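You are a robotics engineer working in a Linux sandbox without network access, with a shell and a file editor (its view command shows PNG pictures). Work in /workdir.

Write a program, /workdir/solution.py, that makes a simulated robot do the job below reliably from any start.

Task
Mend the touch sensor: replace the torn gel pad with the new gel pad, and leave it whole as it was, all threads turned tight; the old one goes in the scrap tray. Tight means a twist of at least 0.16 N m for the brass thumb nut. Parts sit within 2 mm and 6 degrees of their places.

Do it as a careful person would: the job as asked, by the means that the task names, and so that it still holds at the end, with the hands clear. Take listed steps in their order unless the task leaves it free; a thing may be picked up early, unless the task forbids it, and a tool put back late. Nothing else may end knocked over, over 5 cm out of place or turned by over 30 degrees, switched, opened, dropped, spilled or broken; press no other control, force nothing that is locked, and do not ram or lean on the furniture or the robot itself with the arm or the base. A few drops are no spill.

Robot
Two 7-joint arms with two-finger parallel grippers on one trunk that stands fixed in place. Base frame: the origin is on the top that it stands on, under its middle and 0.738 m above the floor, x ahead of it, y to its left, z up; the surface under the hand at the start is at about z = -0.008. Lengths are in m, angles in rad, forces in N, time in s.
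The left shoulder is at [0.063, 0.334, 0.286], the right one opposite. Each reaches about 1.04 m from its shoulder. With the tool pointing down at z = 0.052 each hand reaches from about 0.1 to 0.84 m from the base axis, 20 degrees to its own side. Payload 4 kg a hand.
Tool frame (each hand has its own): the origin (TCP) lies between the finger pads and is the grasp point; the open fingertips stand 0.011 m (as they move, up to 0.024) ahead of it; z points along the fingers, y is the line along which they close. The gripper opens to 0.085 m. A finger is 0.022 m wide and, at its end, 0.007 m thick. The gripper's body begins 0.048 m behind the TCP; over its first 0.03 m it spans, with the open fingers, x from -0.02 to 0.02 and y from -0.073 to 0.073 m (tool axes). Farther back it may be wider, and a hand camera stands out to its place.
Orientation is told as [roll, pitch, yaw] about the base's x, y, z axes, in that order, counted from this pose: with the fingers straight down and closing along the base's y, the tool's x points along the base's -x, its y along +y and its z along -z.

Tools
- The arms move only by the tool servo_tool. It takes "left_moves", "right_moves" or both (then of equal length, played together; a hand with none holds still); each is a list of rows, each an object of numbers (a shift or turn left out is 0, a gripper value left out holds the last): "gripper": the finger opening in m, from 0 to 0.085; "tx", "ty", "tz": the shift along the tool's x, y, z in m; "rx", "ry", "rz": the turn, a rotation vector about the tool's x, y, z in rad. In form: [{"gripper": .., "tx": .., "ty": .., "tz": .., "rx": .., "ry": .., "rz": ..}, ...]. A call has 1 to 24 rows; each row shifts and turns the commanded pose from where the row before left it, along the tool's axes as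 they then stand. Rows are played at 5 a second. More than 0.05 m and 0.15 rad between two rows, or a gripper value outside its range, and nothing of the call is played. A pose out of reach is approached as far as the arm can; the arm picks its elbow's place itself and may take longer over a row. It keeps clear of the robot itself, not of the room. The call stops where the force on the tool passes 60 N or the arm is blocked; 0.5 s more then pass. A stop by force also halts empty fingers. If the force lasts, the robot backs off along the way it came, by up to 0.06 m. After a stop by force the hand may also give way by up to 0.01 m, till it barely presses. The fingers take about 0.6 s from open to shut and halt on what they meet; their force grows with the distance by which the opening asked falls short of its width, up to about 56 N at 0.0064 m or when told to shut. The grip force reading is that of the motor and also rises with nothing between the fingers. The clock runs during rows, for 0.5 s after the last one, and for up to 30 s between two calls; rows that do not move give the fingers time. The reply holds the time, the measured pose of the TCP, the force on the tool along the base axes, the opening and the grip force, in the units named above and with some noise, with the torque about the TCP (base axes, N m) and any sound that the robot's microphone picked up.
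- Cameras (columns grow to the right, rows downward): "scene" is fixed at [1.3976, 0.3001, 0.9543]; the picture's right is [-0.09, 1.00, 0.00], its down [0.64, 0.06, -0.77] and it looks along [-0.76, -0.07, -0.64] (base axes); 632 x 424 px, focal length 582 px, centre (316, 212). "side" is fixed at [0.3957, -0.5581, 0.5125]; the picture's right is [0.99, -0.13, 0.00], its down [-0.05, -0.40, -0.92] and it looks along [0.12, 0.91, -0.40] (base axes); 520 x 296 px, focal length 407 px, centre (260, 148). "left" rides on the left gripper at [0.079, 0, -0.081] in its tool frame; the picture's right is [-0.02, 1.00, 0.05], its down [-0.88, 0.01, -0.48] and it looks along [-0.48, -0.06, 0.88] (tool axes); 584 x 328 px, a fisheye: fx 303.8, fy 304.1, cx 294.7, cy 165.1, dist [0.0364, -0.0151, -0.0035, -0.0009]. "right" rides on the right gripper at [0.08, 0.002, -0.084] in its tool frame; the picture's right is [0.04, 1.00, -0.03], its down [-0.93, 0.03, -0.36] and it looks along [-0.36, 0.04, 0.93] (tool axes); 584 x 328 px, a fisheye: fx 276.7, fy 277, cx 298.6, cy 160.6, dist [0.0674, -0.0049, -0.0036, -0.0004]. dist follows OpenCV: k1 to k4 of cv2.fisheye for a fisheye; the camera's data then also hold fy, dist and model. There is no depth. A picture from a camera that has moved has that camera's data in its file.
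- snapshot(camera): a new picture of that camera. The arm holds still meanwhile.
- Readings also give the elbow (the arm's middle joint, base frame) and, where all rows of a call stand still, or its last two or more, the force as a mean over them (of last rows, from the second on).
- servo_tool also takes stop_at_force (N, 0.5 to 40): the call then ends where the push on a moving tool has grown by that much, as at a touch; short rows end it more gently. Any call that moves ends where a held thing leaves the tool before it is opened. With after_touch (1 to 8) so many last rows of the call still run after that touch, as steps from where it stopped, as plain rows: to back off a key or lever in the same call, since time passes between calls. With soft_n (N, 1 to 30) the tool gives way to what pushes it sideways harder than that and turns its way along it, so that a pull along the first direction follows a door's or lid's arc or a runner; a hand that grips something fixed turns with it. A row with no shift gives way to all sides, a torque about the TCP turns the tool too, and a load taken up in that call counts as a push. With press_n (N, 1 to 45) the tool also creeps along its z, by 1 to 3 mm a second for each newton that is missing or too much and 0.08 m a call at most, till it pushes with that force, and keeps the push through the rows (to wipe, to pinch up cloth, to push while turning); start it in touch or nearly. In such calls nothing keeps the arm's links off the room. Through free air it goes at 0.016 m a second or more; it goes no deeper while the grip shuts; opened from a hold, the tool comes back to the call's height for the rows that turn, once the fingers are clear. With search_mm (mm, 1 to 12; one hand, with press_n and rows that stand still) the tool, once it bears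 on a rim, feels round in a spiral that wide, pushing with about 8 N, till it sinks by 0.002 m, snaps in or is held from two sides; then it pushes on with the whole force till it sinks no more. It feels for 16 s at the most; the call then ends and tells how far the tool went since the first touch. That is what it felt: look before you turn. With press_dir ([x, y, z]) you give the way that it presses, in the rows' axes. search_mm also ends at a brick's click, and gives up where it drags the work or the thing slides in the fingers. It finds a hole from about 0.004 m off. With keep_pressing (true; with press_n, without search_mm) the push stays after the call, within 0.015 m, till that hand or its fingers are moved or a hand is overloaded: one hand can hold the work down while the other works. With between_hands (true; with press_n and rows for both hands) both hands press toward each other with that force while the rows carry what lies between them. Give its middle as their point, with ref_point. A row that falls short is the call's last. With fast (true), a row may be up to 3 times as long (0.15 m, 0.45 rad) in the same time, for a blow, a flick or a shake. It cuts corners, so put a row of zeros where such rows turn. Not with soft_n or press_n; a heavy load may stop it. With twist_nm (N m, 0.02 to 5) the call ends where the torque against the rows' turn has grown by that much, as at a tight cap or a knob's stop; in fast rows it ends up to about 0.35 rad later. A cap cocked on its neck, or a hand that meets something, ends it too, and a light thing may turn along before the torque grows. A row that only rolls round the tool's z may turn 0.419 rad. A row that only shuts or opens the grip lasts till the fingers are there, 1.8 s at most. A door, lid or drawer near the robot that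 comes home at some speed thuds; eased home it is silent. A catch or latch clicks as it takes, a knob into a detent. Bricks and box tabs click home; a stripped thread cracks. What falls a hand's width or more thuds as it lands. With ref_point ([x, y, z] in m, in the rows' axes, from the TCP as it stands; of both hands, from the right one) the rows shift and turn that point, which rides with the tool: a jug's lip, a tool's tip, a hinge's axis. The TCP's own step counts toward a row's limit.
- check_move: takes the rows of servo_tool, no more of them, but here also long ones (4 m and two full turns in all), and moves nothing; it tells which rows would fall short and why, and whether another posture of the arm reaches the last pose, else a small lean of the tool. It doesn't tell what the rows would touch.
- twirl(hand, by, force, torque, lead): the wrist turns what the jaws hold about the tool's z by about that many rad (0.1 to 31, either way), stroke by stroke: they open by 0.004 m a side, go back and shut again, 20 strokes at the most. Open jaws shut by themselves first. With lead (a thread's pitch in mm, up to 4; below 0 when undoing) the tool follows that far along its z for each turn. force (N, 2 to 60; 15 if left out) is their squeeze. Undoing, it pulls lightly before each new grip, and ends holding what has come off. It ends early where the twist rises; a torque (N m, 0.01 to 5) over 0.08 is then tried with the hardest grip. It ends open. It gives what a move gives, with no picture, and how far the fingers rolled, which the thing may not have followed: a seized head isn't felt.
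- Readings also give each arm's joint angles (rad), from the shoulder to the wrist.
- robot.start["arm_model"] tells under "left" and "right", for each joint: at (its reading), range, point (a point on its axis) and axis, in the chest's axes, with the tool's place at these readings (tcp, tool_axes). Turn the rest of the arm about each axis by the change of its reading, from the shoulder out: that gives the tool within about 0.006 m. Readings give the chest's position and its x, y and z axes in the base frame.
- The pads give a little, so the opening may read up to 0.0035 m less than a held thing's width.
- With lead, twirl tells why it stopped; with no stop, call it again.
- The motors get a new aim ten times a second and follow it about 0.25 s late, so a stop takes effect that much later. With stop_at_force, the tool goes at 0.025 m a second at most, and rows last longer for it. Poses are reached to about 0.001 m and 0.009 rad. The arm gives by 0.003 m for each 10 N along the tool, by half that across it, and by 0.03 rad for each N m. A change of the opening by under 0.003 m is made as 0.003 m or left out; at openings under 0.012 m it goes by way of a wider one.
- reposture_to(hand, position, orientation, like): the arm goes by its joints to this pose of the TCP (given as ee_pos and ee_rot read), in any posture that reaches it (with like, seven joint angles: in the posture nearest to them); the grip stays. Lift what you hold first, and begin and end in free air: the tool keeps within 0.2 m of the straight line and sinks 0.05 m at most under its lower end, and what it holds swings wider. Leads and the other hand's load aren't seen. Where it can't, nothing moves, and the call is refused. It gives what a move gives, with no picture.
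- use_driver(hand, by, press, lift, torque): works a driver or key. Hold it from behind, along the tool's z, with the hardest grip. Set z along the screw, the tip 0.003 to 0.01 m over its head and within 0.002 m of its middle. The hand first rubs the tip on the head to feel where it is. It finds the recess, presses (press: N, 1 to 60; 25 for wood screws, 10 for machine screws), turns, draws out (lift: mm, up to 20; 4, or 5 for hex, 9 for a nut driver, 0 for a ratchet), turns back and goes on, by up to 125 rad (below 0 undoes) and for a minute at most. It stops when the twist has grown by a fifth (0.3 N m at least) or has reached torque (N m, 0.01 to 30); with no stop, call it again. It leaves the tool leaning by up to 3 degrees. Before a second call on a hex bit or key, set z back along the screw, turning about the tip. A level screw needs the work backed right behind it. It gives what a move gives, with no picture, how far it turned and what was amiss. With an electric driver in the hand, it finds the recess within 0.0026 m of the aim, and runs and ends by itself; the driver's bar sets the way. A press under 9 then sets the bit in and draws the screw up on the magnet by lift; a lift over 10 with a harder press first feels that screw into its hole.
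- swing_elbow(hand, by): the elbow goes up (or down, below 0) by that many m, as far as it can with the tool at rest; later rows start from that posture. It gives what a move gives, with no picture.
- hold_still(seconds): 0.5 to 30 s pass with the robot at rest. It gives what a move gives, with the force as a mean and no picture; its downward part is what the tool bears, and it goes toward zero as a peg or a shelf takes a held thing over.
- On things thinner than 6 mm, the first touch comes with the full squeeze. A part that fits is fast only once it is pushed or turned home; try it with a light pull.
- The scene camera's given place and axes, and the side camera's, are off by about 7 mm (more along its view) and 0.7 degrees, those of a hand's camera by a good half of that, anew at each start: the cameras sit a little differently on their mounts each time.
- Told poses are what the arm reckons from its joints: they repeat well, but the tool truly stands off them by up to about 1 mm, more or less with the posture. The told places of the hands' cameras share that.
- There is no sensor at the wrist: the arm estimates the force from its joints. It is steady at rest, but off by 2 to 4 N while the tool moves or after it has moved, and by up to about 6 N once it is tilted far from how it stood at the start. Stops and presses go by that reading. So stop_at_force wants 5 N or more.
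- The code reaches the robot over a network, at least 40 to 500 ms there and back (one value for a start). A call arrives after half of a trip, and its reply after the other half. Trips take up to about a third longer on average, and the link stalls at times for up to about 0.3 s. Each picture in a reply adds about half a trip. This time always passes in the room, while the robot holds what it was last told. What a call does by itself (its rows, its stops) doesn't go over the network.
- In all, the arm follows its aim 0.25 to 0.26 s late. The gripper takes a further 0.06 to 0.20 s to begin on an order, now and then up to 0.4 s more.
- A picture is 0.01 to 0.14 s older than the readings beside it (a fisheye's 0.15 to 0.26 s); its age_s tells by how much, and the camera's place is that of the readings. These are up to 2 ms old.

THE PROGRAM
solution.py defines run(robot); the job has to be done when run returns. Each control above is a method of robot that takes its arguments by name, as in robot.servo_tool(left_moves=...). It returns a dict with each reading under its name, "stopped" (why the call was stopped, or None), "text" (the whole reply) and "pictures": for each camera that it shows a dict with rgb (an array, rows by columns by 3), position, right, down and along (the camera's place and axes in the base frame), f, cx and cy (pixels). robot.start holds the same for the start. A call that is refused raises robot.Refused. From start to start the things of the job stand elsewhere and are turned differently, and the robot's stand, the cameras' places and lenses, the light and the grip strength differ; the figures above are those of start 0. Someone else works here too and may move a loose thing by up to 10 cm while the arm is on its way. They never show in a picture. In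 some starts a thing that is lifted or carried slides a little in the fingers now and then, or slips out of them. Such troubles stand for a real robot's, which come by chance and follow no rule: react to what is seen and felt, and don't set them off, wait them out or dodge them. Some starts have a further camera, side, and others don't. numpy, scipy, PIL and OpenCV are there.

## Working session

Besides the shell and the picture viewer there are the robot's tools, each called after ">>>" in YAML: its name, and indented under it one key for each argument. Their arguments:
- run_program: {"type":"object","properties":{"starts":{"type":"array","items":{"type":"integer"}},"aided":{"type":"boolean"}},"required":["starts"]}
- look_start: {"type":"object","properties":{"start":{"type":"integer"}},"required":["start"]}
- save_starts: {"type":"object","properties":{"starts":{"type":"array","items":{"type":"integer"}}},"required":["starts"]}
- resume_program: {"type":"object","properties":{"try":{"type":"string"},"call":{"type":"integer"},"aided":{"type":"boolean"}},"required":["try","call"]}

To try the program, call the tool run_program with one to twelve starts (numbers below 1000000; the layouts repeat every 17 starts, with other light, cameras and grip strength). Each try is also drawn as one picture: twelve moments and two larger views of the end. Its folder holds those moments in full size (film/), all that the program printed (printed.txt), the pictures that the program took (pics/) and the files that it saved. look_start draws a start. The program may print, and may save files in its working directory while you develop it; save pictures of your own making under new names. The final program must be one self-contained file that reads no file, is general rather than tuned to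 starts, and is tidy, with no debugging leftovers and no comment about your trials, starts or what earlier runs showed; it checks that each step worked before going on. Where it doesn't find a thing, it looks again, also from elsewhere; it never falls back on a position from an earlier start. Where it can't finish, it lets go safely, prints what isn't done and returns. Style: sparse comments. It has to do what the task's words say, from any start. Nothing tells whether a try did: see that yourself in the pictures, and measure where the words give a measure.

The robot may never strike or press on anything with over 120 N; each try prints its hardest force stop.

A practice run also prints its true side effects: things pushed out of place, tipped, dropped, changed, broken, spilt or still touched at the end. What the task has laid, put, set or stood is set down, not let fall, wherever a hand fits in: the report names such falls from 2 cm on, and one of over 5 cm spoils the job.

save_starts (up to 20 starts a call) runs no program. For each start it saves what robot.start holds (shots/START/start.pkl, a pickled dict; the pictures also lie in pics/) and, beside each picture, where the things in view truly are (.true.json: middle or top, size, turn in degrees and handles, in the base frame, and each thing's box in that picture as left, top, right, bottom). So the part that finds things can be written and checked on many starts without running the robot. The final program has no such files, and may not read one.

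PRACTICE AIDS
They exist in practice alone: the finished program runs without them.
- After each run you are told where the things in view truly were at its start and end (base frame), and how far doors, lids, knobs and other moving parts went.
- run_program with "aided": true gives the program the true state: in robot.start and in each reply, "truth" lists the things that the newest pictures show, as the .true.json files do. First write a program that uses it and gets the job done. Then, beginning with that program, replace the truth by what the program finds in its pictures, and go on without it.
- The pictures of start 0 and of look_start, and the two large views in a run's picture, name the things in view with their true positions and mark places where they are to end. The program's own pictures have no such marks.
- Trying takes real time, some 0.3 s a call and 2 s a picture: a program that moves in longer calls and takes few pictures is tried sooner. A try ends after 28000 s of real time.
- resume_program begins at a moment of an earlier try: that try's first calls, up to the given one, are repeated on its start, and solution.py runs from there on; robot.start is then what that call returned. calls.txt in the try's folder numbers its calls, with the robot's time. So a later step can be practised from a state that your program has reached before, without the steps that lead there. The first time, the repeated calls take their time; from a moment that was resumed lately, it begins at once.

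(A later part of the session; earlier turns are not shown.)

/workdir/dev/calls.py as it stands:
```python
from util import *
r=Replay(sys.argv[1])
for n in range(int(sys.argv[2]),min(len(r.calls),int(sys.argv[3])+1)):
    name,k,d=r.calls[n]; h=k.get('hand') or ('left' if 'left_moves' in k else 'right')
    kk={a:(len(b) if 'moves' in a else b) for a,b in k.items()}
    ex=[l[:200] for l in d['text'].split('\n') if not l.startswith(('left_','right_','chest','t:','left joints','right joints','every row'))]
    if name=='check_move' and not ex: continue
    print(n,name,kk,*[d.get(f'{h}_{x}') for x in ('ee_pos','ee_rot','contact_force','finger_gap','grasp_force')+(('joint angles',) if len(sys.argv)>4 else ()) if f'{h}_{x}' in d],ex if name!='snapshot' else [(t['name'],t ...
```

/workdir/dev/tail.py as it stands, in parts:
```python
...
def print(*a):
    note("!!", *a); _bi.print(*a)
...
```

>>> run_program:
  starts: [124,125,126,127,128,129,130,131,132,133,134,135]
  aided: true

```text
start 124: the program ran to its end; ended at 1542 s after 378 calls; force stops 0; side effects: none; picture: runs/016_start124/film.png
truly, at the start (base frame, m): new gel pad middle [0.549, 0.465, 0.006], turned 112.0 degrees; dust hood middle [0.447, 0.285, 0.076], turned 47.0 degrees; scrap tray top [0.368, 0.054, -0.002], turned 71.0 degrees; leaflet middle [0.304, 0.542, 0.135], turned 49.0 degrees; scrap tray middle [0.368, 0.054, 0.008], turned 71.0 degrees
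truly, at the end (base frame, m): new gel pad middle [0.446, 0.286, 0.06], turned -133.0 degrees; dust hood middle [0.447, 0.285, 0.076], turned 47.0 degrees; torn gel pad middle [0.368, 0.053, 0.01], turned -49.0 degrees; scrap tray top [0.368, 0.054, -0.002], turned 71.0 degrees; leaflet middle [0.304, 0.542, 0.135], turned 49.0 degrees; scrap tray middle [0.368, 0.054, 0.008], turned 71.0 degrees
dust hood: it is not seen where it should be
The sensor is mended, and the torn pad is in the scrap tray.
wall 1524

start 125: the program ran to its end; ended at 1160 s after 342 calls; force stops 0; side effects: none; picture: runs/016_start125/film.png
truly, at the start (base frame, m): new gel pad middle [0.672, 0.23, 0.006], turned -131.0 degrees; dust hood middle [0.541, 0.237, 0.07], turned 41.0 degrees; scrap tray top [0.397, 0.063, -0.001], turned 49.0 degrees; leaflet middle [0.4, 0.517, 0.119], turned 56.0 degrees; scrap tray middle [0.397, 0.063, 0.009], turned 49.0 degrees
truly, at the end (base frame, m): new gel pad middle [0.541, 0.237, 0.055], turned -139.0 degrees; dust hood middle [0.541, 0.237, 0.07], turned 41.0 degrees; torn gel pad middle [0.397, 0.064, 0.01], turned -41.0 degrees; scrap tray top [0.397, 0.063, -0.001], turned 49.0 degrees; scrap tray middle [0.397, 0.063, 0.009], turned 49.0 degrees; leaflet middle [0.4, 0.517, 0.119], turned 56.0 degrees
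The sensor is mended, and the torn pad is in the scrap tray.
wall 1224

start 126: the program ran to its end; ended at 1476 s after 407 calls; force stops 0; side effects: none; picture: runs/016_start126/film.png
truly, at the start (base frame, m): new gel pad middle [0.622, 0.4, 0.01], turned 143.0 degrees; dust hood middle [0.52, 0.268, 0.083], turned 52.0 degrees; scrap tray top [0.458, 0.053, 0.001], turned 71.0 degrees; leaflet middle [0.387, 0.527, 0.137], turned 61.0 degrees; scrap tray middle [0.458, 0.053, 0.011], turned 71.0 degrees
truly, at the end (base frame, m): new gel pad middle [0.52, 0.268, 0.066], turned -128.0 degrees; dust hood middle [0.52, 0.268, 0.083], turned 52.0 degrees; torn gel pad middle [0.456, 0.054, 0.014], turned -50.0 degrees; scrap tray top [0.458, 0.052, 0.001], turned 71.0 degrees; scrap tray middle [0.458, 0.052, 0.011], turned 71.0 degrees; leaflet middle [0.387, 0.527, 0.137], turned 61.0 degrees
new gel pad: the fingers missed it
new gel pad: it did not go on
The sensor is mended, and the torn pad is in the scrap tray.
wall 1459

start 127: the program ran to its end; ended at 1409 s after 394 calls; force stops 0; side effects: none; picture: runs/016_start127/film.png
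truly, at the start (base frame, m): new gel pad middle [0.727, 0.504, 0.007], turned -15.0 degrees; dust hood middle [0.547, 0.422, 0.074], turned 51.0 degrees; scrap tray top [0.492, 0.221, -0.001], turned 50.0 degrees; leaflet middle [0.264, 0.556, 0.139], turned 44.0 degrees; scrap tray middle [0.492, 0.221, 0.009], turned 50.0 degrees
truly, at the end (base frame, m): new gel pad middle [0.547, 0.422, 0.058], turned 51.0 degrees; dust hood middle [0.547, 0.422, 0.074], turned 51.0 degrees; torn gel pad middle [0.493, 0.221, 0.011], turned -10.0 degrees; scrap tray top [0.492, 0.221, -0.001], turned 50.0 degrees; scrap tray middle [0.492, 0.221, 0.009], turned 50.0 degrees; leaflet middle [0.264, 0.556, 0.139], turned 44.0 degrees
new gel pad: it lies badly in the fingers
second thumb nut: there is no room to look at it
The sensor is mended, and the torn pad is in the scrap tray.
wall 1499

start 128: the program ran to its end; ended at 1546 s after 391 calls; force stops 0; side effects: none; picture: runs/016_start128/film.png
truly, at the start (base frame, m): new gel pad middle [0.776, 0.507, 0.002], turned -173.0 degrees; dust hood middle [0.651, 0.345, 0.067], turned 41.0 degrees; scrap tray top [0.501, 0.148, -0.006], turned 18.0 degrees; leaflet middle [0.432, 0.485, 0.126], turned 30.0 degrees; scrap tray middle [0.501, 0.148, 0.004], turned 18.0 degrees
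truly, at the end (base frame, m): new gel pad middle [0.65, 0.345, 0.052], turned -139.0 degrees; dust hood middle [0.651, 0.345, 0.067], turned 41.0 degrees; torn gel pad middle [0.5, 0.146, 0.006], turned -12.0 degrees; scrap tray top [0.501, 0.148, -0.006], turned 18.0 degrees; leaflet middle [0.432, 0.485, 0.126], turned 30.0 degrees; scrap tray middle [0.501, 0.148, 0.004], turned 18.0 degrees
first thumb nut: it is not seen where it should be
new gel pad: it is not seen where it should be
second thumb nut: there is no room to look at it
first thumb nut: there is no room to look at it
The sensor is mended, and the torn pad is in the scrap tray.
wall 1496

start 129: the program ran to its end; ended at 3515 s after 564 calls; force stops 0; side effects: the hand isn't clear of ts nut1; picture: runs/016_start129/film.png
truly, at the start (base frame, m): new gel pad middle [0.527, 0.596, 0.008], turned 78.0 degrees; dust hood middle [0.575, 0.415, 0.083], turned 52.0 degrees; scrap tray top [0.433, 0.23, -0.001], turned 55.0 degrees; leaflet middle [0.344, 0.618, 0.137], turned 61.0 degrees; scrap tray middle [0.433, 0.23, 0.009], turned 55.0 degrees
truly, at the end (base frame, m): new gel pad middle [0.527, 0.596, 0.008], turned 78.0 degrees; light ring middle [0.575, 0.415, 0.061], turned 52.0 degrees; clamp plate middle [0.575, 0.415, 0.07], turned 52.0 degrees; brass thumb nut middle [0.549, 0.382, 0.089], turned -110.0 degrees; brass thumb nut middle [0.602, 0.449, 0.084], turned 0.0 degrees; dust hood middle [0.665, 0.325, 0.032], turned 52.0 degrees; torn gel pad middle [0.575, 0.415, 0.065], turned 52.0 degrees; scrap tray top [0.433, 0.23, -0.001], turned 55.0 degrees; scrap tray middle [0.433, 0.23, 0.009], turned 55.0 degrees; leaflet middle [0.344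, 0.618, 0.137], turned 61.0 degrees
first thumb nut: it did not come off its stud
first thumb nut: it did not come off its stud
first thumb nut: it did not come off its stud
first thumb nut: it did not come off its stud
first thumb nut: it did not come off its stud
first thumb nut: it did not come off its stud
first thumb nut: it did not come off its stud
first thumb nut: it did not come off its stud
first thumb nut: it did not come off its stud
first thumb nut: it did not come off its stud
^^^^^^^^^^^^^
  File "solution.py", line 1350, in pick
    self.unscrew(part)
    ~~~~~~~~~~~~^^^^^^
  File "solution.py", line 1462, in unscrew
    arm.move(self.over_stud(nut, yaw_of(arm.pose), 5.5 * MM), gap=nut.size[0] + 0.01)
    ~~~~~~~~^^^^^^^^^^^^^^^^^^^^^^^^^^^^^^^^^^^^^^^^^^^^^^^^^^^^^^^^^^^^^^^^^^^^^^^^^
  File "solution.py", line 791, in move
    self.servo(rows, **({"stop_at_force": touch} if touch else {}))
    ~~~~~~~~~~^^^^^^^^^^^^^^^^^^^^^^^^^^^^^^^^^^^^^^^^^^^^^^^^^^^^^
  File "solution.py", line 773, in servo
    self.read(self.robot.servo_tool(**{f"{self.hand}_moves": rows}, **options))
              ~~~~~~~~~~~~~~~~~~~~~^^^^^^^^^^^^^^^^^^^^^^^^^^^^^^^^^^^^^^^^^^^
  File "solution.py", line 1586, in call
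    if _time.time() - _T0 > _LIMIT: raise RuntimeError("out of time")
                                    ^^^^^^^^^^^^^^^^^^^^^^^^^^^^^^^^^
RuntimeError: out of time

wall 3330

start 130: the program ran to its end; ended at 2 s after 1 calls; force stops 0; side effects: none; picture: runs/016_start130/film.png
truly, at the start (base frame, m): new gel pad middle [0.274, -0.577, 0.01], turned 60.0 degrees; dust hood middle [0.336, -0.449, 0.076], turned -46.0 degrees; scrap tray top [0.196, -0.259, 0.002], turned -70.0 degrees; leaflet middle [0.546, -0.274, 0.124], turned -56.0 degrees
truly, at the end (base frame, m): new gel pad middle [0.274, -0.577, 0.01], turned 60.0 degrees; dust hood middle [0.336, -0.449, 0.076], turned -46.0 degrees; scrap tray top [0.196, -0.259, 0.002], turned -70.0 degrees; leaflet middle [0.546, -0.274, 0.124], turned -56.0 degrees
Stopped: the arm fell short.
Not done: take off the dust hood, take off the first thumb nut, take off the second thumb nut, take off the clamp plate, take off the light ring, scrap the torn gel pad, fit the new gel pad, fit the light ring, fit the clamp plate, fit the second thumb nut, fit the first thumb nut, fit the dust hood.
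wall 1

start 131: the program ran to its end; ended at 1745 s after 362 calls; force stops 0; side effects: none; picture: runs/016_start131/film.png
truly, at the start (base frame, m): new gel pad middle [0.594, 0.458, 0.007], turned -108.0 degrees; dust hood middle [0.597, 0.287, 0.081], turned 40.0 degrees; scrap tray top [0.436, 0.18, -0.003], turned 52.0 degrees; leaflet middle [0.373, 0.511, 0.133], turned 31.0 degrees; scrap tray middle [0.436, 0.18, 0.008], turned 52.0 degrees
truly, at the end (base frame, m): new gel pad middle [0.598, 0.287, 0.064], turned -140.0 degrees; dust hood middle [0.597, 0.287, 0.081], turned 40.0 degrees; torn gel pad middle [0.437, 0.181, 0.011], turned -8.0 degrees; scrap tray top [0.436, 0.18, -0.003], turned 52.0 degrees; scrap tray middle [0.436, 0.18, 0.008], turned 52.0 degrees; leaflet middle [0.373, 0.511, 0.133], turned 31.0 degrees
second thumb nut: there is no room to look at it
The sensor is mended, and the torn pad is in the scrap tray.
wall 1754

start 132: the program ran to its end; ended at 3515 s after 697 calls; force stops 0; side effects: the hand isn't clear of ts nut1; picture: runs/016_start132/film.png
truly, at the start (base frame, m): new gel pad middle [0.71, 0.489, 0.009], turned 81.0 degrees; dust hood middle [0.609, 0.386, 0.083], turned 45.0 degrees; scrap tray top [0.54, 0.197, 0.0], turned 37.0 degrees; leaflet middle [0.328, 0.507, 0.139], turned 30.0 degrees; scrap tray middle [0.54, 0.197, 0.011], turned 37.0 degrees
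truly, at the end (base frame, m): new gel pad middle [0.71, 0.489, 0.009], turned 81.0 degrees; light ring middle [0.609, 0.386, 0.061], turned 45.0 degrees; clamp plate middle [0.609, 0.386, 0.07], turned 45.0 degrees; brass thumb nut middle [0.579, 0.355, 0.089], turned 78.0 degrees; brass thumb nut middle [0.639, 0.416, 0.083], turned 45.0 degrees; dust hood middle [0.414, 0.31, 0.033], turned 0.0 degrees; torn gel pad middle [0.609, 0.386, 0.066], turned 45.0 degrees; scrap tray top [0.54, 0.197, 0.0], turned 37.0 degrees; scrap tray middle [0.54, 0.197, 0.011], turned 37.0 degrees; leaflet middle [0.328, 0.507, 0.139], turned 30.0 degrees
first thumb nut: it did not come off its stud
first thumb nut: it did not come off its stud
first thumb nut: it did not come off its stud
first thumb nut: it did not come off its stud
first thumb nut: it did not come off its stud
first thumb nut: it did not come off its stud
first thumb nut: it did not come off its stud
first thumb nut: it did not come off its stud
first thumb nut: it did not come off its stud
first thumb nut: it did not come off its stud
first thumb nut: it did not come off its stud
first thumb nut: it did not come off its stud
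first thumb nut: it did not come off its stud
^^^^^^^^^^^^^
  File "solution.py", line 1350, in pick
    self.unscrew(part)
    ~~~~~~~~~~~~^^^^^^
  File "solution.py", line 1462, in unscrew
    arm.move(self.over_stud(nut, yaw_of(arm.pose), 5.5 * MM), gap=nut.size[0] + 0.01)
    ~~~~~~~~^^^^^^^^^^^^^^^^^^^^^^^^^^^^^^^^^^^^^^^^^^^^^^^^^^^^^^^^^^^^^^^^^^^^^^^^^
  File "solution.py", line 791, in move
    self.servo(rows, **({"stop_at_force": touch} if touch else {}))
    ~~~~~~~~~~^^^^^^^^^^^^^^^^^^^^^^^^^^^^^^^^^^^^^^^^^^^^^^^^^^^^^
  File "solution.py", line 773, in servo
    self.read(self.robot.servo_tool(**{f"{self.hand}_moves": rows}, **options))
              ~~~~~~~~~~~~~~~~~~~~~^^^^^^^^^^^^^^^^^^^^^^^^^^^^^^^^^^^^^^^^^^^
  File "solution.py", line 1586, in call
    if _time.time() - _T0 > _LIMIT: raise RuntimeError("out of time")
                                    ^^^^^^^^^^^^^^^^^^^^^^^^^^^^^^^^^
RuntimeError: out of time

wall 3308

start 133: the program ran to its end; ended at 1302 s after 347 calls; force stops 0; side effects: none; picture: runs/016_start133/film.png
truly, at the start (base frame, m): new gel pad middle [0.716, 0.314, 0.009], turned -67.0 degrees; dust hood middle [0.514, 0.247, 0.078], turned 45.0 degrees; scrap tray top [0.32, 0.104, 0.0], turned 7.0 degrees; leaflet middle [0.435, 0.506, 0.122], turned 59.0 degrees; scrap tray middle [0.32, 0.104, 0.011], turned 7.0 degrees
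truly, at the end (base frame, m): new gel pad middle [0.513, 0.247, 0.062], turned 44.0 degrees; dust hood middle [0.514, 0.247, 0.078], turned 45.0 degrees; torn gel pad middle [0.319, 0.102, 0.013], turned -53.0 degrees; scrap tray top [0.32, 0.104, 0.0], turned 7.0 degrees; leaflet middle [0.435, 0.506, 0.122], turned 59.0 degrees; scrap tray middle [0.32, 0.104, 0.011], turned 7.0 degrees
The sensor is mended, and the torn pad is in the scrap tray.
wall 1295

start 134: the program ran to its end; ended at 1487 s after 394 calls; force stops 0; side effects: none; picture: runs/016_start134/film.png
truly, at the start (base frame, m): new gel pad middle [0.107, 0.212, 0.004], turned -75.0 degrees; dust hood middle [0.144, 0.065, 0.077], turned 96.0 degrees; scrap tray top [0.216, -0.158, -0.005], turned 95.0 degrees; scrap tray middle [0.216, -0.158, 0.006], turned 95.0 degrees
truly, at the end (base frame, m): new gel pad middle [0.144, 0.065, 0.06], turned -83.0 degrees; dust hood middle [0.144, 0.065, 0.077], turned 97.0 degrees; torn gel pad middle [0.215, -0.158, 0.008], turned 35.0 degrees; scrap tray top [0.216, -0.158, -0.005], turned 95.0 degrees; scrap tray middle [0.216, -0.158, 0.006], turned 95.0 degrees; leaflet middle [-0.188, 0.103, 0.123], turned 100.0 degrees
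first thumb nut: there is no room to look at it
The sensor is mended, and the torn pad is in the scrap tray.
wall 1552

start 135: the program ran to its end; ended at 1453 s after 404 calls; force stops 0; side effects: none; picture: runs/016_start135/film.png
truly, at the start (base frame, m): new gel pad middle [0.666, 0.185, 0.009], turned -118.0 degrees; dust hood middle [0.615, 0.3, 0.076], turned 42.0 degrees; scrap tray top [0.473, 0.06, 0.001], turned -2.0 degrees; leaflet middle [0.403, 0.456, 0.131], turned 58.0 degrees; scrap tray middle [0.473, 0.06, 0.011], turned -2.0 degrees
truly, at the end (base frame, m): new gel pad middle [0.616, 0.3, 0.06], turned -139.0 degrees; dust hood middle [0.615, 0.3, 0.076], turned 41.0 degrees; torn gel pad middle [0.473, 0.061, 0.013], turned -32.0 degrees; scrap tray top [0.473, 0.06, 0.001], turned -2.0 degrees; leaflet middle [0.403, 0.456, 0.131], turned 58.0 degrees; scrap tray middle [0.473, 0.06, 0.011], turned -2.0 degrees
new gel pad: the fingers missed it
second thumb nut: there is no room to look at it
dust hood: it did not go on
The sensor is mended, and the torn pad is in the scrap tray.
wall 1547
```

```bash
cd /workdir; cat runs/016_start130/log.txt | cut -c1-250; python3 dev/calls.py 016_start130 0 1 j | cut -c1-400; grep -n "bring first" -A36 runs/016_start129/log.txt | cut -c1-260 | head -40;  grep -n "bring first" -A12 runs/016_start132/log.txt | cut -c1-260 | head -30; grep "sensor\|table" runs/016_start129/log.txt runs/016_start132/log.txt | cut -c1-140
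```

```text
[  1    1.5]    miss [0.0005 0.0013 0.0329] [ 0.003 -0.003  0.   ]
[  1    1.5] !! Stopped: the arm fell short.
[  1    1.5] !! Not done: take off the dust hood, take off the first thumb nut, take off the second thumb nut, take off the clamp plate, take off the light ring, scrap the torn gel pad, fit the new gel pad, fit the light ring, fit the clamp plate, fi
0 start {} [0.4105, -0.542, 0.3072] [0.0, 0.0, 0.002] [-0.1, -0.1, 0.1] 0.0853 0.0 [-0.119, 0.267, 0.565, 1.581, -0.147, 1.337, -2.438] []
1 servo_tool {'left_moves': 4} [0.5414, -0.0402, 0.3871] [-0.003, -0.005, 0.0] [0.2, 0.8, 0.0] 0.0853 0.1 [0.649, 0.894, -0.047, 0.192, 0.04, 2.049, 2.482] ['left hand out of reach, approached as far as the arm can: row 4 (row 4: joint 6 at its end (1 is at the shoulder); short by 0.033 m and 0.0 rad)']
25:[ 86  160.8] === bring first thumb nut put_aside
26-[ 92  167.6] inspect first thumb nut [0.97 0.94 0.91] [0.5488 0.3816 0.0746] [ 0.  -0.   0.5] 0.0000
27-[ 95  240.2]    twirl {'by': -31.0, 'lead': -1.0, 'force': 30} [0.5482 0.3813 0.1058] 0.0346  : -12.93
28-[ 97  309.5]    twirl {'by': -31.0, 'lead': -1.0, 'force': 30} [0.5482 0.3811 0.1072] 0.0346  : -12.56
29-[ 99  378.8]    twirl {'by': -31.0, 'lead': -1.0, 'force': 30} [0.5481 0.3813 0.1064] 0.0346  : -12.56
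30-[101  429.6]    twirl {'by': -31.0, 'lead': -1.0, 'force': 60} [0.5483 0.381  0.1047] 0.0333 it turns too hard, or the strokes slip, at about 1.28 N m : -3.7 | s
31-[103  444.0]    twirl {'by': -31.0, 'lead': -1.0, 'force': 60} [0.5489 0.3824 0.1048] 0.0336 it turns too hard, or the strokes slip, at about 1.20 N m : -0.122
32-[105  459.4]    twirl {'by': -31.0, 'lead': -1.0, 'force': 60} [0.5487 0.3807 0.1037] 0.0349 it turns too hard, or the strokes slip, at about 1.30 N m : -0.367
33-[107  483.9]    twirl {'by': -31.0, 'lead': -1.0, 'force': 60} [0.5489 0.3822 0.1042] 0.0349 it turns too hard, or the strokes slip, at about 1.28 N m : -0.593
34-[109  498.9]    twirl {'by': -31.0, 'lead': -1.0, 'force': 60} [0.5486 0.3818 0.1042] 0.0346 it turns too hard, or the strokes slip, at about 1.29 N m : -0.367
35-[111  513.2]    twirl {'by': -31.0, 'lead': -1.0, 'force': 60} [0.5486 0.3816 0.1042] 0.0349 it turns too hard, or the strokes slip, at about 1.12 N m : -0.122
36-[113  528.0]    twirl {'by': -31.0, 'lead': -1.0, 'force': 60} [0.5486 0.3815 0.1042] 0.0346 it turns too hard, or the strokes slip, at about 1.28 N m : -0.244
37-[115  542.3]    twirl {'by': -31.0, 'lead': -1.0, 'force': 60} [0.5486 0.3814 0.1041] 0.0336 it turns too hard, or the strokes slip, at about 1.21 N m : -0.122
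38-[117  557.3]    twirl {'by': -31.0, 'lead': -1.0, 'force': 60} [0.5488 0.3814 0.1038] 0.0346 it turns too hard, or the strokes slip, at about 1.27 N m : -0.367
39-[119  571.6]    twirl {'by': -31.0, 'lead': -1.0, 'force': 60} [0.5497 0.381  0.1037] 0.0336 it turns too hard, or the strokes slip, at about 1.20 N m : -0.122
40-[121  607.3]    twirl {'by': -31.0, 'lead': -1.0, 'force': 60} [0.548  0.3811 0.1035] 0.0349 it turns too hard, or the strokes slip, at about 1.29 N m : -0.524
41-[122  608.2] !! first thumb nut: it did not come off its stud
42-[127  615.3]    likeliest 1 first thumb nut [((0.96), ([0.5481, 0.3816, 0.0869]), 1), ((0.96), ([0.5481, 0.3816, 0.0869]), 1), ((0.94), ([0.5476, 0.3817, 0.0857]), 1)]
43-[131  621.9]    likeliest 2 first thumb nut [((0.95), ([0.5485, 0.3813, 0.0887]), 2), ((0.95), ([0.5485, 0.3813, 0.0887]), 2), ((0.94), ([0.5484, 0.3813, 0.0887]), 3)]
44-[131  621.9]    confirm first thumb nut [0.5487 0.3814 0.0807] [-152.0326    0.    ]
45-[136  627.5] inspect first thumb nut [0.92 0.89 0.86] [0.5487 0.3814 0.0806] [-0.  -0.  -0.2] -0.0000
46-[139  655.2]    twirl {'by': -31.0, 'lead': -1.0, 'force': 30} [0.5496 0.3817 0.1047] 0.0336 it turns too hard, or the strokes slip, at about 1.28 N m : -0.698
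47-[141  678.0]    twirl {'by': -31.0, 'lead': -1.0, 'force': 30} [0.549  0.3815 0.1033] 0.0349 it turns too hard, or the strokes slip, at about 1.29 N m : -0.454
48-[143  700.4]    twirl {'by': -31.0, 'lead': -1.0, 'force': 30} [0.5486 0.3813 0.1041] 0.0349 it turns too hard, or the strokes slip, at about 1.29 N m : -0.454
49-[145  715.4]    twirl {'by': -31.0, 'lead': -1.0, 'force': 60} [0.5486 0.3809 0.104 ] 0.0346 it turns too hard, or the strokes slip, at about 1.28 N m : -0.367
50-[147  729.4]    twirl {'by': -31.0, 'lead': -1.0, 'force': 60} [0.5486 0.3817 0.1041] 0.0336 it turns too hard, or the strokes slip, at about 1.18 N m : -0.122
51-[149  744.7]    twirl {'by': -31.0, 'lead': -1.0, 'force': 60} [0.5485 0.3815 0.1037] 0.0346 it turns too hard, or the strokes slip, at about 1.29 N m : -0.367
52-[151  759.3]    twirl {'by': -31.0, 'lead': -1.0, 'force': 60} [0.5486 0.3814 0.1037] 0.0349 it turns too hard, or the strokes slip, at about 1.13 N m : -0.105
53-[153  773.8]    twirl {'by': -31.0, 'lead': -1.0, 'force': 60} [0.549  0.3812 0.1037] 0.0346 it turns too hard, or the strokes slip, at about 1.25 N m : -0.244
54-[155  798.6]    twirl {'by': -31.0, 'lead': -1.0, 'force': 60} [0.5489 0.3811 0.1033] 0.0336 it turns too hard, or the strokes slip, at about 1.28 N m : -0.716
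55-[157  813.6]    twirl {'by': -31.0, 'lead': -1.0, 'force': 60} [0.5498 0.3807 0.1043] 0.0349 it turns too hard, or the strokes slip, at about 1.30 N m : -0.349
56-[159  838.1]    twirl {'by': -31.0, 'lead': -1.0, 'force': 60} [0.5488 0.3811 0.1044] 0.0349 it turns too hard, or the strokes slip, at about 1.28 N m : -0.576
57-[161  853.1]    twirl {'by': -31.0, 'lead': -1.0, 'force': 60} [0.5492 0.3812 0.1041] 0.0349 it turns too hard, or the strokes slip, at about 1.30 N m : -0.367
58-[163  878.0]    twirl {'by': -31.0, 'lead': -1.0, 'force': 60} [0.5486 0.3813 0.1039] 0.0349 it turns too hard, or the strokes slip, at about 1.28 N m : -0.593
59-[165  893.3]    twirl {'by': -31.0, 'lead': -1.0, 'force': 60} [0.5493 0.3811 0.1039] 0.0346 it turns too hard, or the strokes slip, at about 1.28 N m : -0.367
60-[166  894.2] !! first thumb nut: it did not come off its stud
61-[173  907.0]    likeliest 1 first thumb nut [((0.98), ([0.5473, 0.3815, 0.0854]), 2), ((0.97), ([0.5474, 0.3815, 0.0856]), 2), ((0.97), ([0.5474, 0.3815, 0.0856]), 2)]
25:[ 87  143.2] === bring first thumb nut put_aside
26-[ 93  149.3] inspect first thumb nut [0.95 0.92 0.89] [0.5788 0.3555 0.077 ] [0.  0.  2.2] 0.0000
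27-[ 96  228.2]    twirl {'by': -31.0, 'lead': -1.0, 'force': 30} [0.5791 0.3554 0.1078] 0.0353  : -16.05
28-[ 98  297.3]    twirl {'by': -31.0, 'lead': -1.0, 'force': 30} [0.5791 0.3551 0.1065] 0.0348  : -12.56
29-[100  327.2]    twirl {'by': -31.0, 'lead': -1.0, 'force': 30} [0.5791 0.3554 0.1042] 0.0343 it turns too hard, or the strokes slip, at about 1.30 N m : -0.227
30-[102  340.9]    twirl {'by': -31.0, 'lead': -1.0, 'force': 60} [0.5792 0.3557 0.1053] 0.0336 it turns too hard, or the strokes slip, at about 1.70 N m : -0.105
31-[104  354.9]    twirl {'by': -31.0, 'lead': -1.0, 'force': 60} [0.5792 0.3556 0.104 ] 0.0336 it turns too hard, or the strokes slip, at about 1.60 N m : -0.105
32-[106  368.9]    twirl {'by': -31.0, 'lead': -1.0, 'force': 60} [0.5788 0.3553 0.1052] 0.0348 it turns too hard, or the strokes slip, at about 1.35 N m : -0.122
33-[108  383.2]    twirl {'by': -31.0, 'lead': -1.0, 'force': 60} [0.5788 0.3552 0.1053] 0.0348 it turns too hard, or the strokes slip, at about 1.69 N m : -0.227
34-[110  397.0]    twirl {'by': -31.0, 'lead': -1.0, 'force': 60} [0.5788 0.355  0.1044] 0.0348 it turns too hard, or the strokes slip, at about 1.55 N m : -0.105
35-[112  410.7]    twirl {'by': -31.0, 'lead': -1.0, 'force': 60} [0.5788 0.3563 0.1047] 0.0343 it turns too hard, or the strokes slip, at about 1.28 N m : -0.122
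36-[114  424.9]    twirl {'by': -31.0, 'lead': -1.0, 'force': 60} [0.5787 0.3554 0.1046] 0.0343 it turns too hard, or the strokes slip, at about 1.57 N m : -0.122
37-[116  438.9]    twirl {'by': -31.0, 'lead': -1.0, 'force': 60} [0.5787 0.3559 0.1043] 0.0336 it turns too hard, or the strokes slip, at about 1.69 N m : -0.105
runs/016_start129/log.txt:[ 17   36.9] sensor [ 0.5738  0.417  -0.0042] 52.0217 1.0592 [0. 0. 0.] [0. 0. 0.] [1.   0.99]
runs/016_start129/log.txt:[ 17   36.9] sensor [ 0.5751  0.4152 -0.007 ] 51.9653 1.0681 [ 0.     -0.001  -0.0008] [-0.0001  0.0042  0.0017] [
runs/016_start129/log.txt:[ 32   58.8] sensor [ 0.5752  0.4151 -0.005 ] 51.9541 1.0687 [ 0.0001 -0.0004 -0.0037] [0.0007 0.0039 0.0022] [0.9
runs/016_start129/log.txt:[ 38   72.7] table -0.0050 -0.0050
runs/016_start129/log.txt:[ 38   72.7] sensor [ 0.5752  0.4151 -0.005 ] 51.9554 1.0686 [ 0.0002 -0.0003 -0.0038] [0.0008 0.0039 0.0022] [0.9
runs/016_start129/log.txt:[ 86  160.8] sensor [ 0.5751  0.4152 -0.005 ] 51.9185 1.0688 [ 0.0004 -0.0001 -0.0039] [0.0015 0.0031 0.0023] [0.9
runs/016_start129/log.txt:[ 86  160.8] sensor [ 0.5752  0.4152 -0.005 ] 51.8459 1.0688 [ 0.0004 -0.0001 -0.0039] [0.0015 0.0031 0.0023] [0.9
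runs/016_start132/log.txt:[ 17   34.1] sensor [ 0.61    0.3841 -0.0053] 45.1400 1.0873 [0. 0. 0.] [0. 0. 0.] [1.   0.99]
runs/016_start132/log.txt:[ 17   34.1] sensor [0.6092 0.3863 0.0012] 44.8377 1.0709 [ 0.0081 -0.0056  0.0008] [-0.0139 -0.0244  0.0035] [1. 
runs/016_start132/log.txt:[ 33   54.2] sensor [ 0.6088  0.3859 -0.004 ] 45.2691 1.0714 [-0.0006 -0.0013  0.0047] [-0.0043 -0.0035 -0.0032] [
runs/016_start132/log.txt:[ 39   66.8] table -0.0045 -0.0040
runs/016_start132/log.txt:[ 39   66.8] sensor [ 0.6089  0.3859 -0.0045] 45.2605 1.0716 [-0.0005 -0.0016  0.0051] [-0.0048 -0.0036 -0.0031] [
runs/016_start132/log.txt:[ 87  143.2] sensor [ 0.6089  0.3859 -0.0045] 45.2324 1.0719 [-0.0005 -0.0015  0.0051] [-0.0044 -0.0036 -0.0028] [
runs/016_start132/log.txt:[ 87  143.2] sensor [ 0.609   0.3859 -0.0045] 45.2178 1.0719 [-0.0005 -0.0015  0.0051] [-0.0044 -0.0036 -0.0028] [
```

```bash
cd /workdir; for s in 124 125 126 127 128 131 133 134 135; do echo "== $s $(grep '] sensor' runs/016_start$s/log.txt | tail -1 | cut -c13-70)"; grep "twirl {'by': -" runs/016_start$s/log.txt | sed "s/{.*}//" | cut -c1-150; done
```

```text
== 124  sensor [ 0.446   0.2846 -0.0062] 46.7408 1.0040 [ 0.0004 
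[ 95  254.2]    twirl  [0.4183 0.2549 0.1006] 0.0340  : -16.40
[ 97  323.7]    twirl  [0.4181 0.2551 0.1001] 0.0340  : -12.56
[ 99  393.3]    twirl  [0.4182 0.2551 0.0999] 0.0329  : -12.74
[101  430.6]    twirl  [0.4189 0.255  0.1044] 0.0218 it has come off its thread and is still held : -6.283
[122  541.4]    twirl  [0.4735 0.3138 0.1008] 0.0340  : -16.23
[124  610.9]    twirl  [0.4742 0.3144 0.1004] 0.0329  : -12.56
[126  662.1]    twirl  [0.4728 0.3132 0.1039] 0.0218 it has come off its thread and is still held : -9.425
== 125  sensor [ 0.5414  0.237  -0.0055] 41.2388 0.9278 [ 0.0024 
[ 95  232.0]    twirl  [0.514  0.2125 0.0962] 0.0296  : -16.23
[ 97  282.9]    twirl  [0.5135 0.2127 0.0999] 0.0196 it has come off its thread and is still held : -9.425
[119  390.9]    twirl  [0.5696 0.262  0.0958] 0.0308  : -16.05
[121  460.8]    twirl  [0.5695 0.2619 0.0955] 0.0308  : -12.56
[123  496.6]    twirl  [0.5686 0.2613 0.1   ] 0.0200 it has come off its thread and is still held : -6.283
== 126  sensor [ 0.5199  0.2679 -0.003 ] 51.5224 1.0452 [-0.0028 
[ 94  232.8]    twirl  [0.4938 0.2352 0.1082] 0.0339  : -16.23
[ 96  302.6]    twirl  [0.4938 0.2354 0.107 ] 0.0328  : -12.56
[ 98  369.5]    twirl  [0.4929 0.2349 0.1115] 0.0218 it has come off its thread and is still held : -12.56
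[119  477.0]    twirl  [0.5464 0.301  0.106 ] 0.0339  : -16.23
[121  545.6]    twirl  [0.5455 0.3005 0.1064] 0.0339  : -12.56
[123  580.9]    twirl  [0.5464 0.3007 0.1097] 0.0222 it has come off its thread and is still held : -6.283
== 127  sensor [ 0.547   0.4217 -0.0056] 50.9069 0.9643 [ 0.     
[111  256.6]    twirl  [0.5223 0.3916 0.0996] 0.0316  : -16.23
[113  325.4]    twirl  [0.5222 0.3917 0.0976] 0.0316  : -12.56
[115  394.9]    twirl  [0.5221 0.3915 0.0974] 0.0316  : -12.56
[117  415.3]    twirl  [0.5231 0.392  0.1018] 0.0204 it has come off its thread and is still held : -3.142
[138  523.2]    twirl  [0.5713 0.4518 0.0982] 0.0316  : -16.23
[140  592.5]    twirl  [0.5709 0.4519 0.0981] 0.0316  : -12.56
[142  643.2]    twirl  [0.5714 0.4516 0.1009] 0.0204 it has come off its thread and is still held : -9.425
== 128  sensor [ 0.6507  0.3448 -0.0098] 40.6908 0.9403 [-0.0024 
[ 97  263.9]    twirl  [0.6225 0.3202 0.0929] 0.0307  : -16.05
[ 99  333.5]    twirl  [0.6219 0.3199 0.0924] 0.0296  : -12.56
[101  384.7]    twirl  [0.6225 0.3198 0.0963] 0.0200 it has come off its thread and is still held : -9.425
[131  513.1]    twirl  [0.6793 0.3694 0.0931] 0.0311  : -15.70
[133  583.4]    twirl  [0.6801 0.3696 0.0923] 0.0311  : -12.39
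[135  653.8]    twirl  [0.6796 0.3695 0.0929] 0.0311  : -12.74
[137  674.8]    twirl  [0.6794 0.3697 0.0958] 0.0207 it has come off its thread and is still held : -3.142
== 131  sensor [ 0.5972  0.287  -0.0068] 39.9240 1.0739 [0.0014 0
[ 99  238.1]    twirl  [0.5637 0.2594 0.1057] 0.0348  : -16.05
[101  307.2]    twirl  [0.564  0.2595 0.105 ] 0.0345  : -12.56
[103  376.3]    twirl  [0.5644 0.2594 0.1057] 0.0345  : -12.56
[105  441.5]    twirl  [0.5644 0.2586 0.1029] 0.0336 it turns too hard, or the strokes slip, at about 0.91 N m : -4.171
[107  508.8]    twirl  [0.5643 0.2594 0.1038] 0.0345  : -10.82
[109  575.4]    twirl  [0.5635 0.2591 0.1035] 0.0345  : -9.442
[111  641.5]    twirl  [0.5643 0.2594 0.1033] 0.0345  : -9.442
[113  707.1]    twirl  [0.5639 0.2593 0.1035] 0.0345  : -9.442
[115  754.3]    twirl  [0.5643 0.2587 0.1079] 0.0237 it has come off its thread and is still held : -6.301
[136  861.5]    twirl  [0.63   0.3151 0.1056] 0.0348  : -15.88
[138  930.9]    twirl  [0.6301 0.3149 0.1047] 0.0348  : -12.56
[140  999.7]    twirl  [0.6301 0.3146 0.1056] 0.0345  : -12.56
[142 1019.8]    twirl  [0.6299 0.3147 0.1076] 0.0228 it has come off its thread and is still held : -3.142
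== 133  sensor [ 0.5124  0.2469 -0.0045] 44.4895 0.9920 [ 0.0028 
[ 99  255.0]    twirl  [0.4847 0.2192 0.102 ] 0.0323  : -16.23
[101  324.0]    twirl  [0.4844 0.219  0.1017] 0.0323  : -12.56
[103  374.9]    twirl  [0.4846 0.219  0.1057] 0.0221 it has come off its thread and is still held : -9.425
[125  487.6]    twirl  [0.5416 0.2748 0.1024] 0.0320  : -16.05
[127  556.0]    twirl  [0.5417 0.2755 0.1024] 0.0320  : -12.56
[129  607.5]    twirl  [0.5407 0.2749 0.1064] 0.0211 it has come off its thread and is still held : -9.425
== 134  sensor [ 0.1434  0.065  -0.0094] 96.4515 1.0478 [ 0.0004 
[102  256.8]    twirl  [0.1484 0.0231 0.1014] 0.0344  : -16.40
[104  325.8]    twirl  [0.1482 0.0236 0.1005] 0.0344  : -12.56
[106  394.6]    twirl  [0.1482 0.0233 0.1001] 0.0340  : -12.56
[108  415.4]    twirl  [0.1488 0.0231 0.1033] 0.0220 it has come off its thread and is still held : -3.142
[130  527.0]    twirl  [0.1382 0.1066 0.1007] 0.0348  : -16.23
[132  595.7]    twirl  [0.1388 0.1066 0.1   ] 0.0344  : -12.56
[134  647.0]    twirl  [0.1391 0.1062 0.1042] 0.0224 it has come off its thread and is still held : -9.425
== 135  sensor [ 0.6152  0.3001 -0.0033] 41.6501 0.9599 [-0.0028 
[ 94  229.6]    twirl  [0.5867 0.2753 0.1   ] 0.0315  : -16.05
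[ 96  298.4]    twirl  [0.5859 0.2745 0.0998] 0.0313  : -12.56
[ 98  349.4]    twirl  [0.587  0.2747 0.1052] 0.0205 it has come off its thread and is still held : -9.425
[120  457.6]    twirl  [0.644  0.3262 0.1003] 0.0313  : -15.88
[122  527.2]    twirl  [0.644  0.3262 0.1002] 0.0313  : -12.56
[124  596.2]    twirl  [0.6438 0.3259 0.101 ] 0.0313  : -12.56
[126  616.4]    twirl  [0.6444 0.3262 0.1037] 0.0205 it has come off its thread and is still held : -3.142
```

```bash
cd /workdir; cat > /tmp/p.py <<'EOF'
import pickle,sys,numpy as np
c=pickle.load(open(f'/workdir/runs/{sys.argv[1]}/rec.pkl','rb'))
for n in range(int(sys.argv[2]),int(sys.argv[3])+1):
    name,k,d=c[n]; h='left' if 'left' in str(k) else 'right'
    print(n,name,d[h+'_ee_pos'],d[h+'_ee_rot'],d[h+'_contact_force'],d[h+'_moment'],d[h+'_finger_gap'],np.round(d[h+'_joint angles'],2).tolist(),[(t['centre'],t['yaw'],t.get('tilt')) for t in d.get('truth') or [] if 'nut' in t['name'] and 'centre' in t])
    if name=='twirl' and len(sys.argv)>4: print('    ',d['text'][d['text'].index('chest axes'):].replace('\n',' | ')[60:], '||', d['text'][:100].replace('\n',' | '))
EOF
python3 /tmp/p.py 016_start129 92 106 v; python3 /tmp/p.py 016_start132 93 104 v; python3 /tmp/p.py 016_start131 96 116; python3 /tmp/p.py 016_start129 127 136 | grep snap; ls runs/016_start129/pics | head -60 | tr '\n' ' '
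```

```text
000_left.json 000_left.png 000_right.json 000_right.png 000_scene.json 000_scene.png 000_side.json 000_side.png 009_left.json 009_left.png 015_left.json 015_left.png 021_left.json 021_left.png 025_left.json 025_left.png 030_left.json 030_left.png 035_left.json 035_left.png 040_left.json 040_left.png 054_left.json 054_left.png 059_left.json 059_left.png 064_left.json 064_left.png 069_left.json 069_left.png 078_left.json 078_left.png 093_left.json 093_left.png 097_left.json 097_left.png 102_left.json 102_left.png 108_left.json 108_left.png 115_left.json 115_left.png 160_left.json 160_left.png 164_left.json 164_left.png 169_left.json 169_left.png 212_left.json 212_left.png 216_left.json 216_left.png 222_left.json 222_left.png 261_left.json 261_left.png 265_left.json 265_left.png 271_left.json 271_left.png Traceback (most recent call last):
  File "/tmp/p.py", line 5, in <module>
    print(n,name,d[h+'_ee_pos'],d[h+'_ee_rot'],d[h+'_contact_force'],d[h+'_moment'],d[h+'_finger_gap'],np.round(d[h+'_joint angles'],2).tolist(),[(t['centre'],t['yaw'],t.get('tilt')) for t in d.get('truth') or [] if 'nut' in t['name'] and 'centre' in t])
                 ~^^^^^^^^^^^^^
KeyError: 'left_ee_pos'
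Traceback (most recent call last):
  File "/tmp/p.py", line 5, in <module>
    print(n,name,d[h+'_ee_pos'],d[h+'_ee_rot'],d[h+'_contact_force'],d[h+'_moment'],d[h+'_finger_gap'],np.round(d[h+'_joint angles'],2).tolist(),[(t['centre'],t['yaw'],t.get('tilt')) for t in d.get('truth') or [] if 'nut' in t['name'] and 'centre' in t])
                 ~^^^^^^^^^^^^^
KeyError: 'left_ee_pos'
Traceback (most recent call last):
  File "/tmp/p.py", line 5, in <module>
    print(n,name,d[h+'_ee_pos'],d[h+'_ee_rot'],d[h+'_contact_force'],d[h+'_moment'],d[h+'_finger_gap'],np.round(d[h+'_joint angles'],2).tolist(),[(t['centre'],t['yaw'],t.get('tilt')) for t in d.get('truth') or [] if 'nut' in t['name'] and 'centre' in t])
                 ~^^^^^^^^^^^^^
KeyError: 'left_ee_pos'
Traceback (most recent call last):
  File "/tmp/p.py", line 5, in <module>
    print(n,name,d[h+'_ee_pos'],d[h+'_ee_rot'],d[h+'_contact_force'],d[h+'_moment'],d[h+'_finger_gap'],np.round(d[h+'_joint angles'],2).tolist(),[(t['centre'],t['yaw'],t.get('tilt')) for t in d.get('truth') or [] if 'nut' in t['name'] and 'centre' in t])
                 ~^^^^^^^^^^^^^
KeyError: 'left_ee_pos'
```

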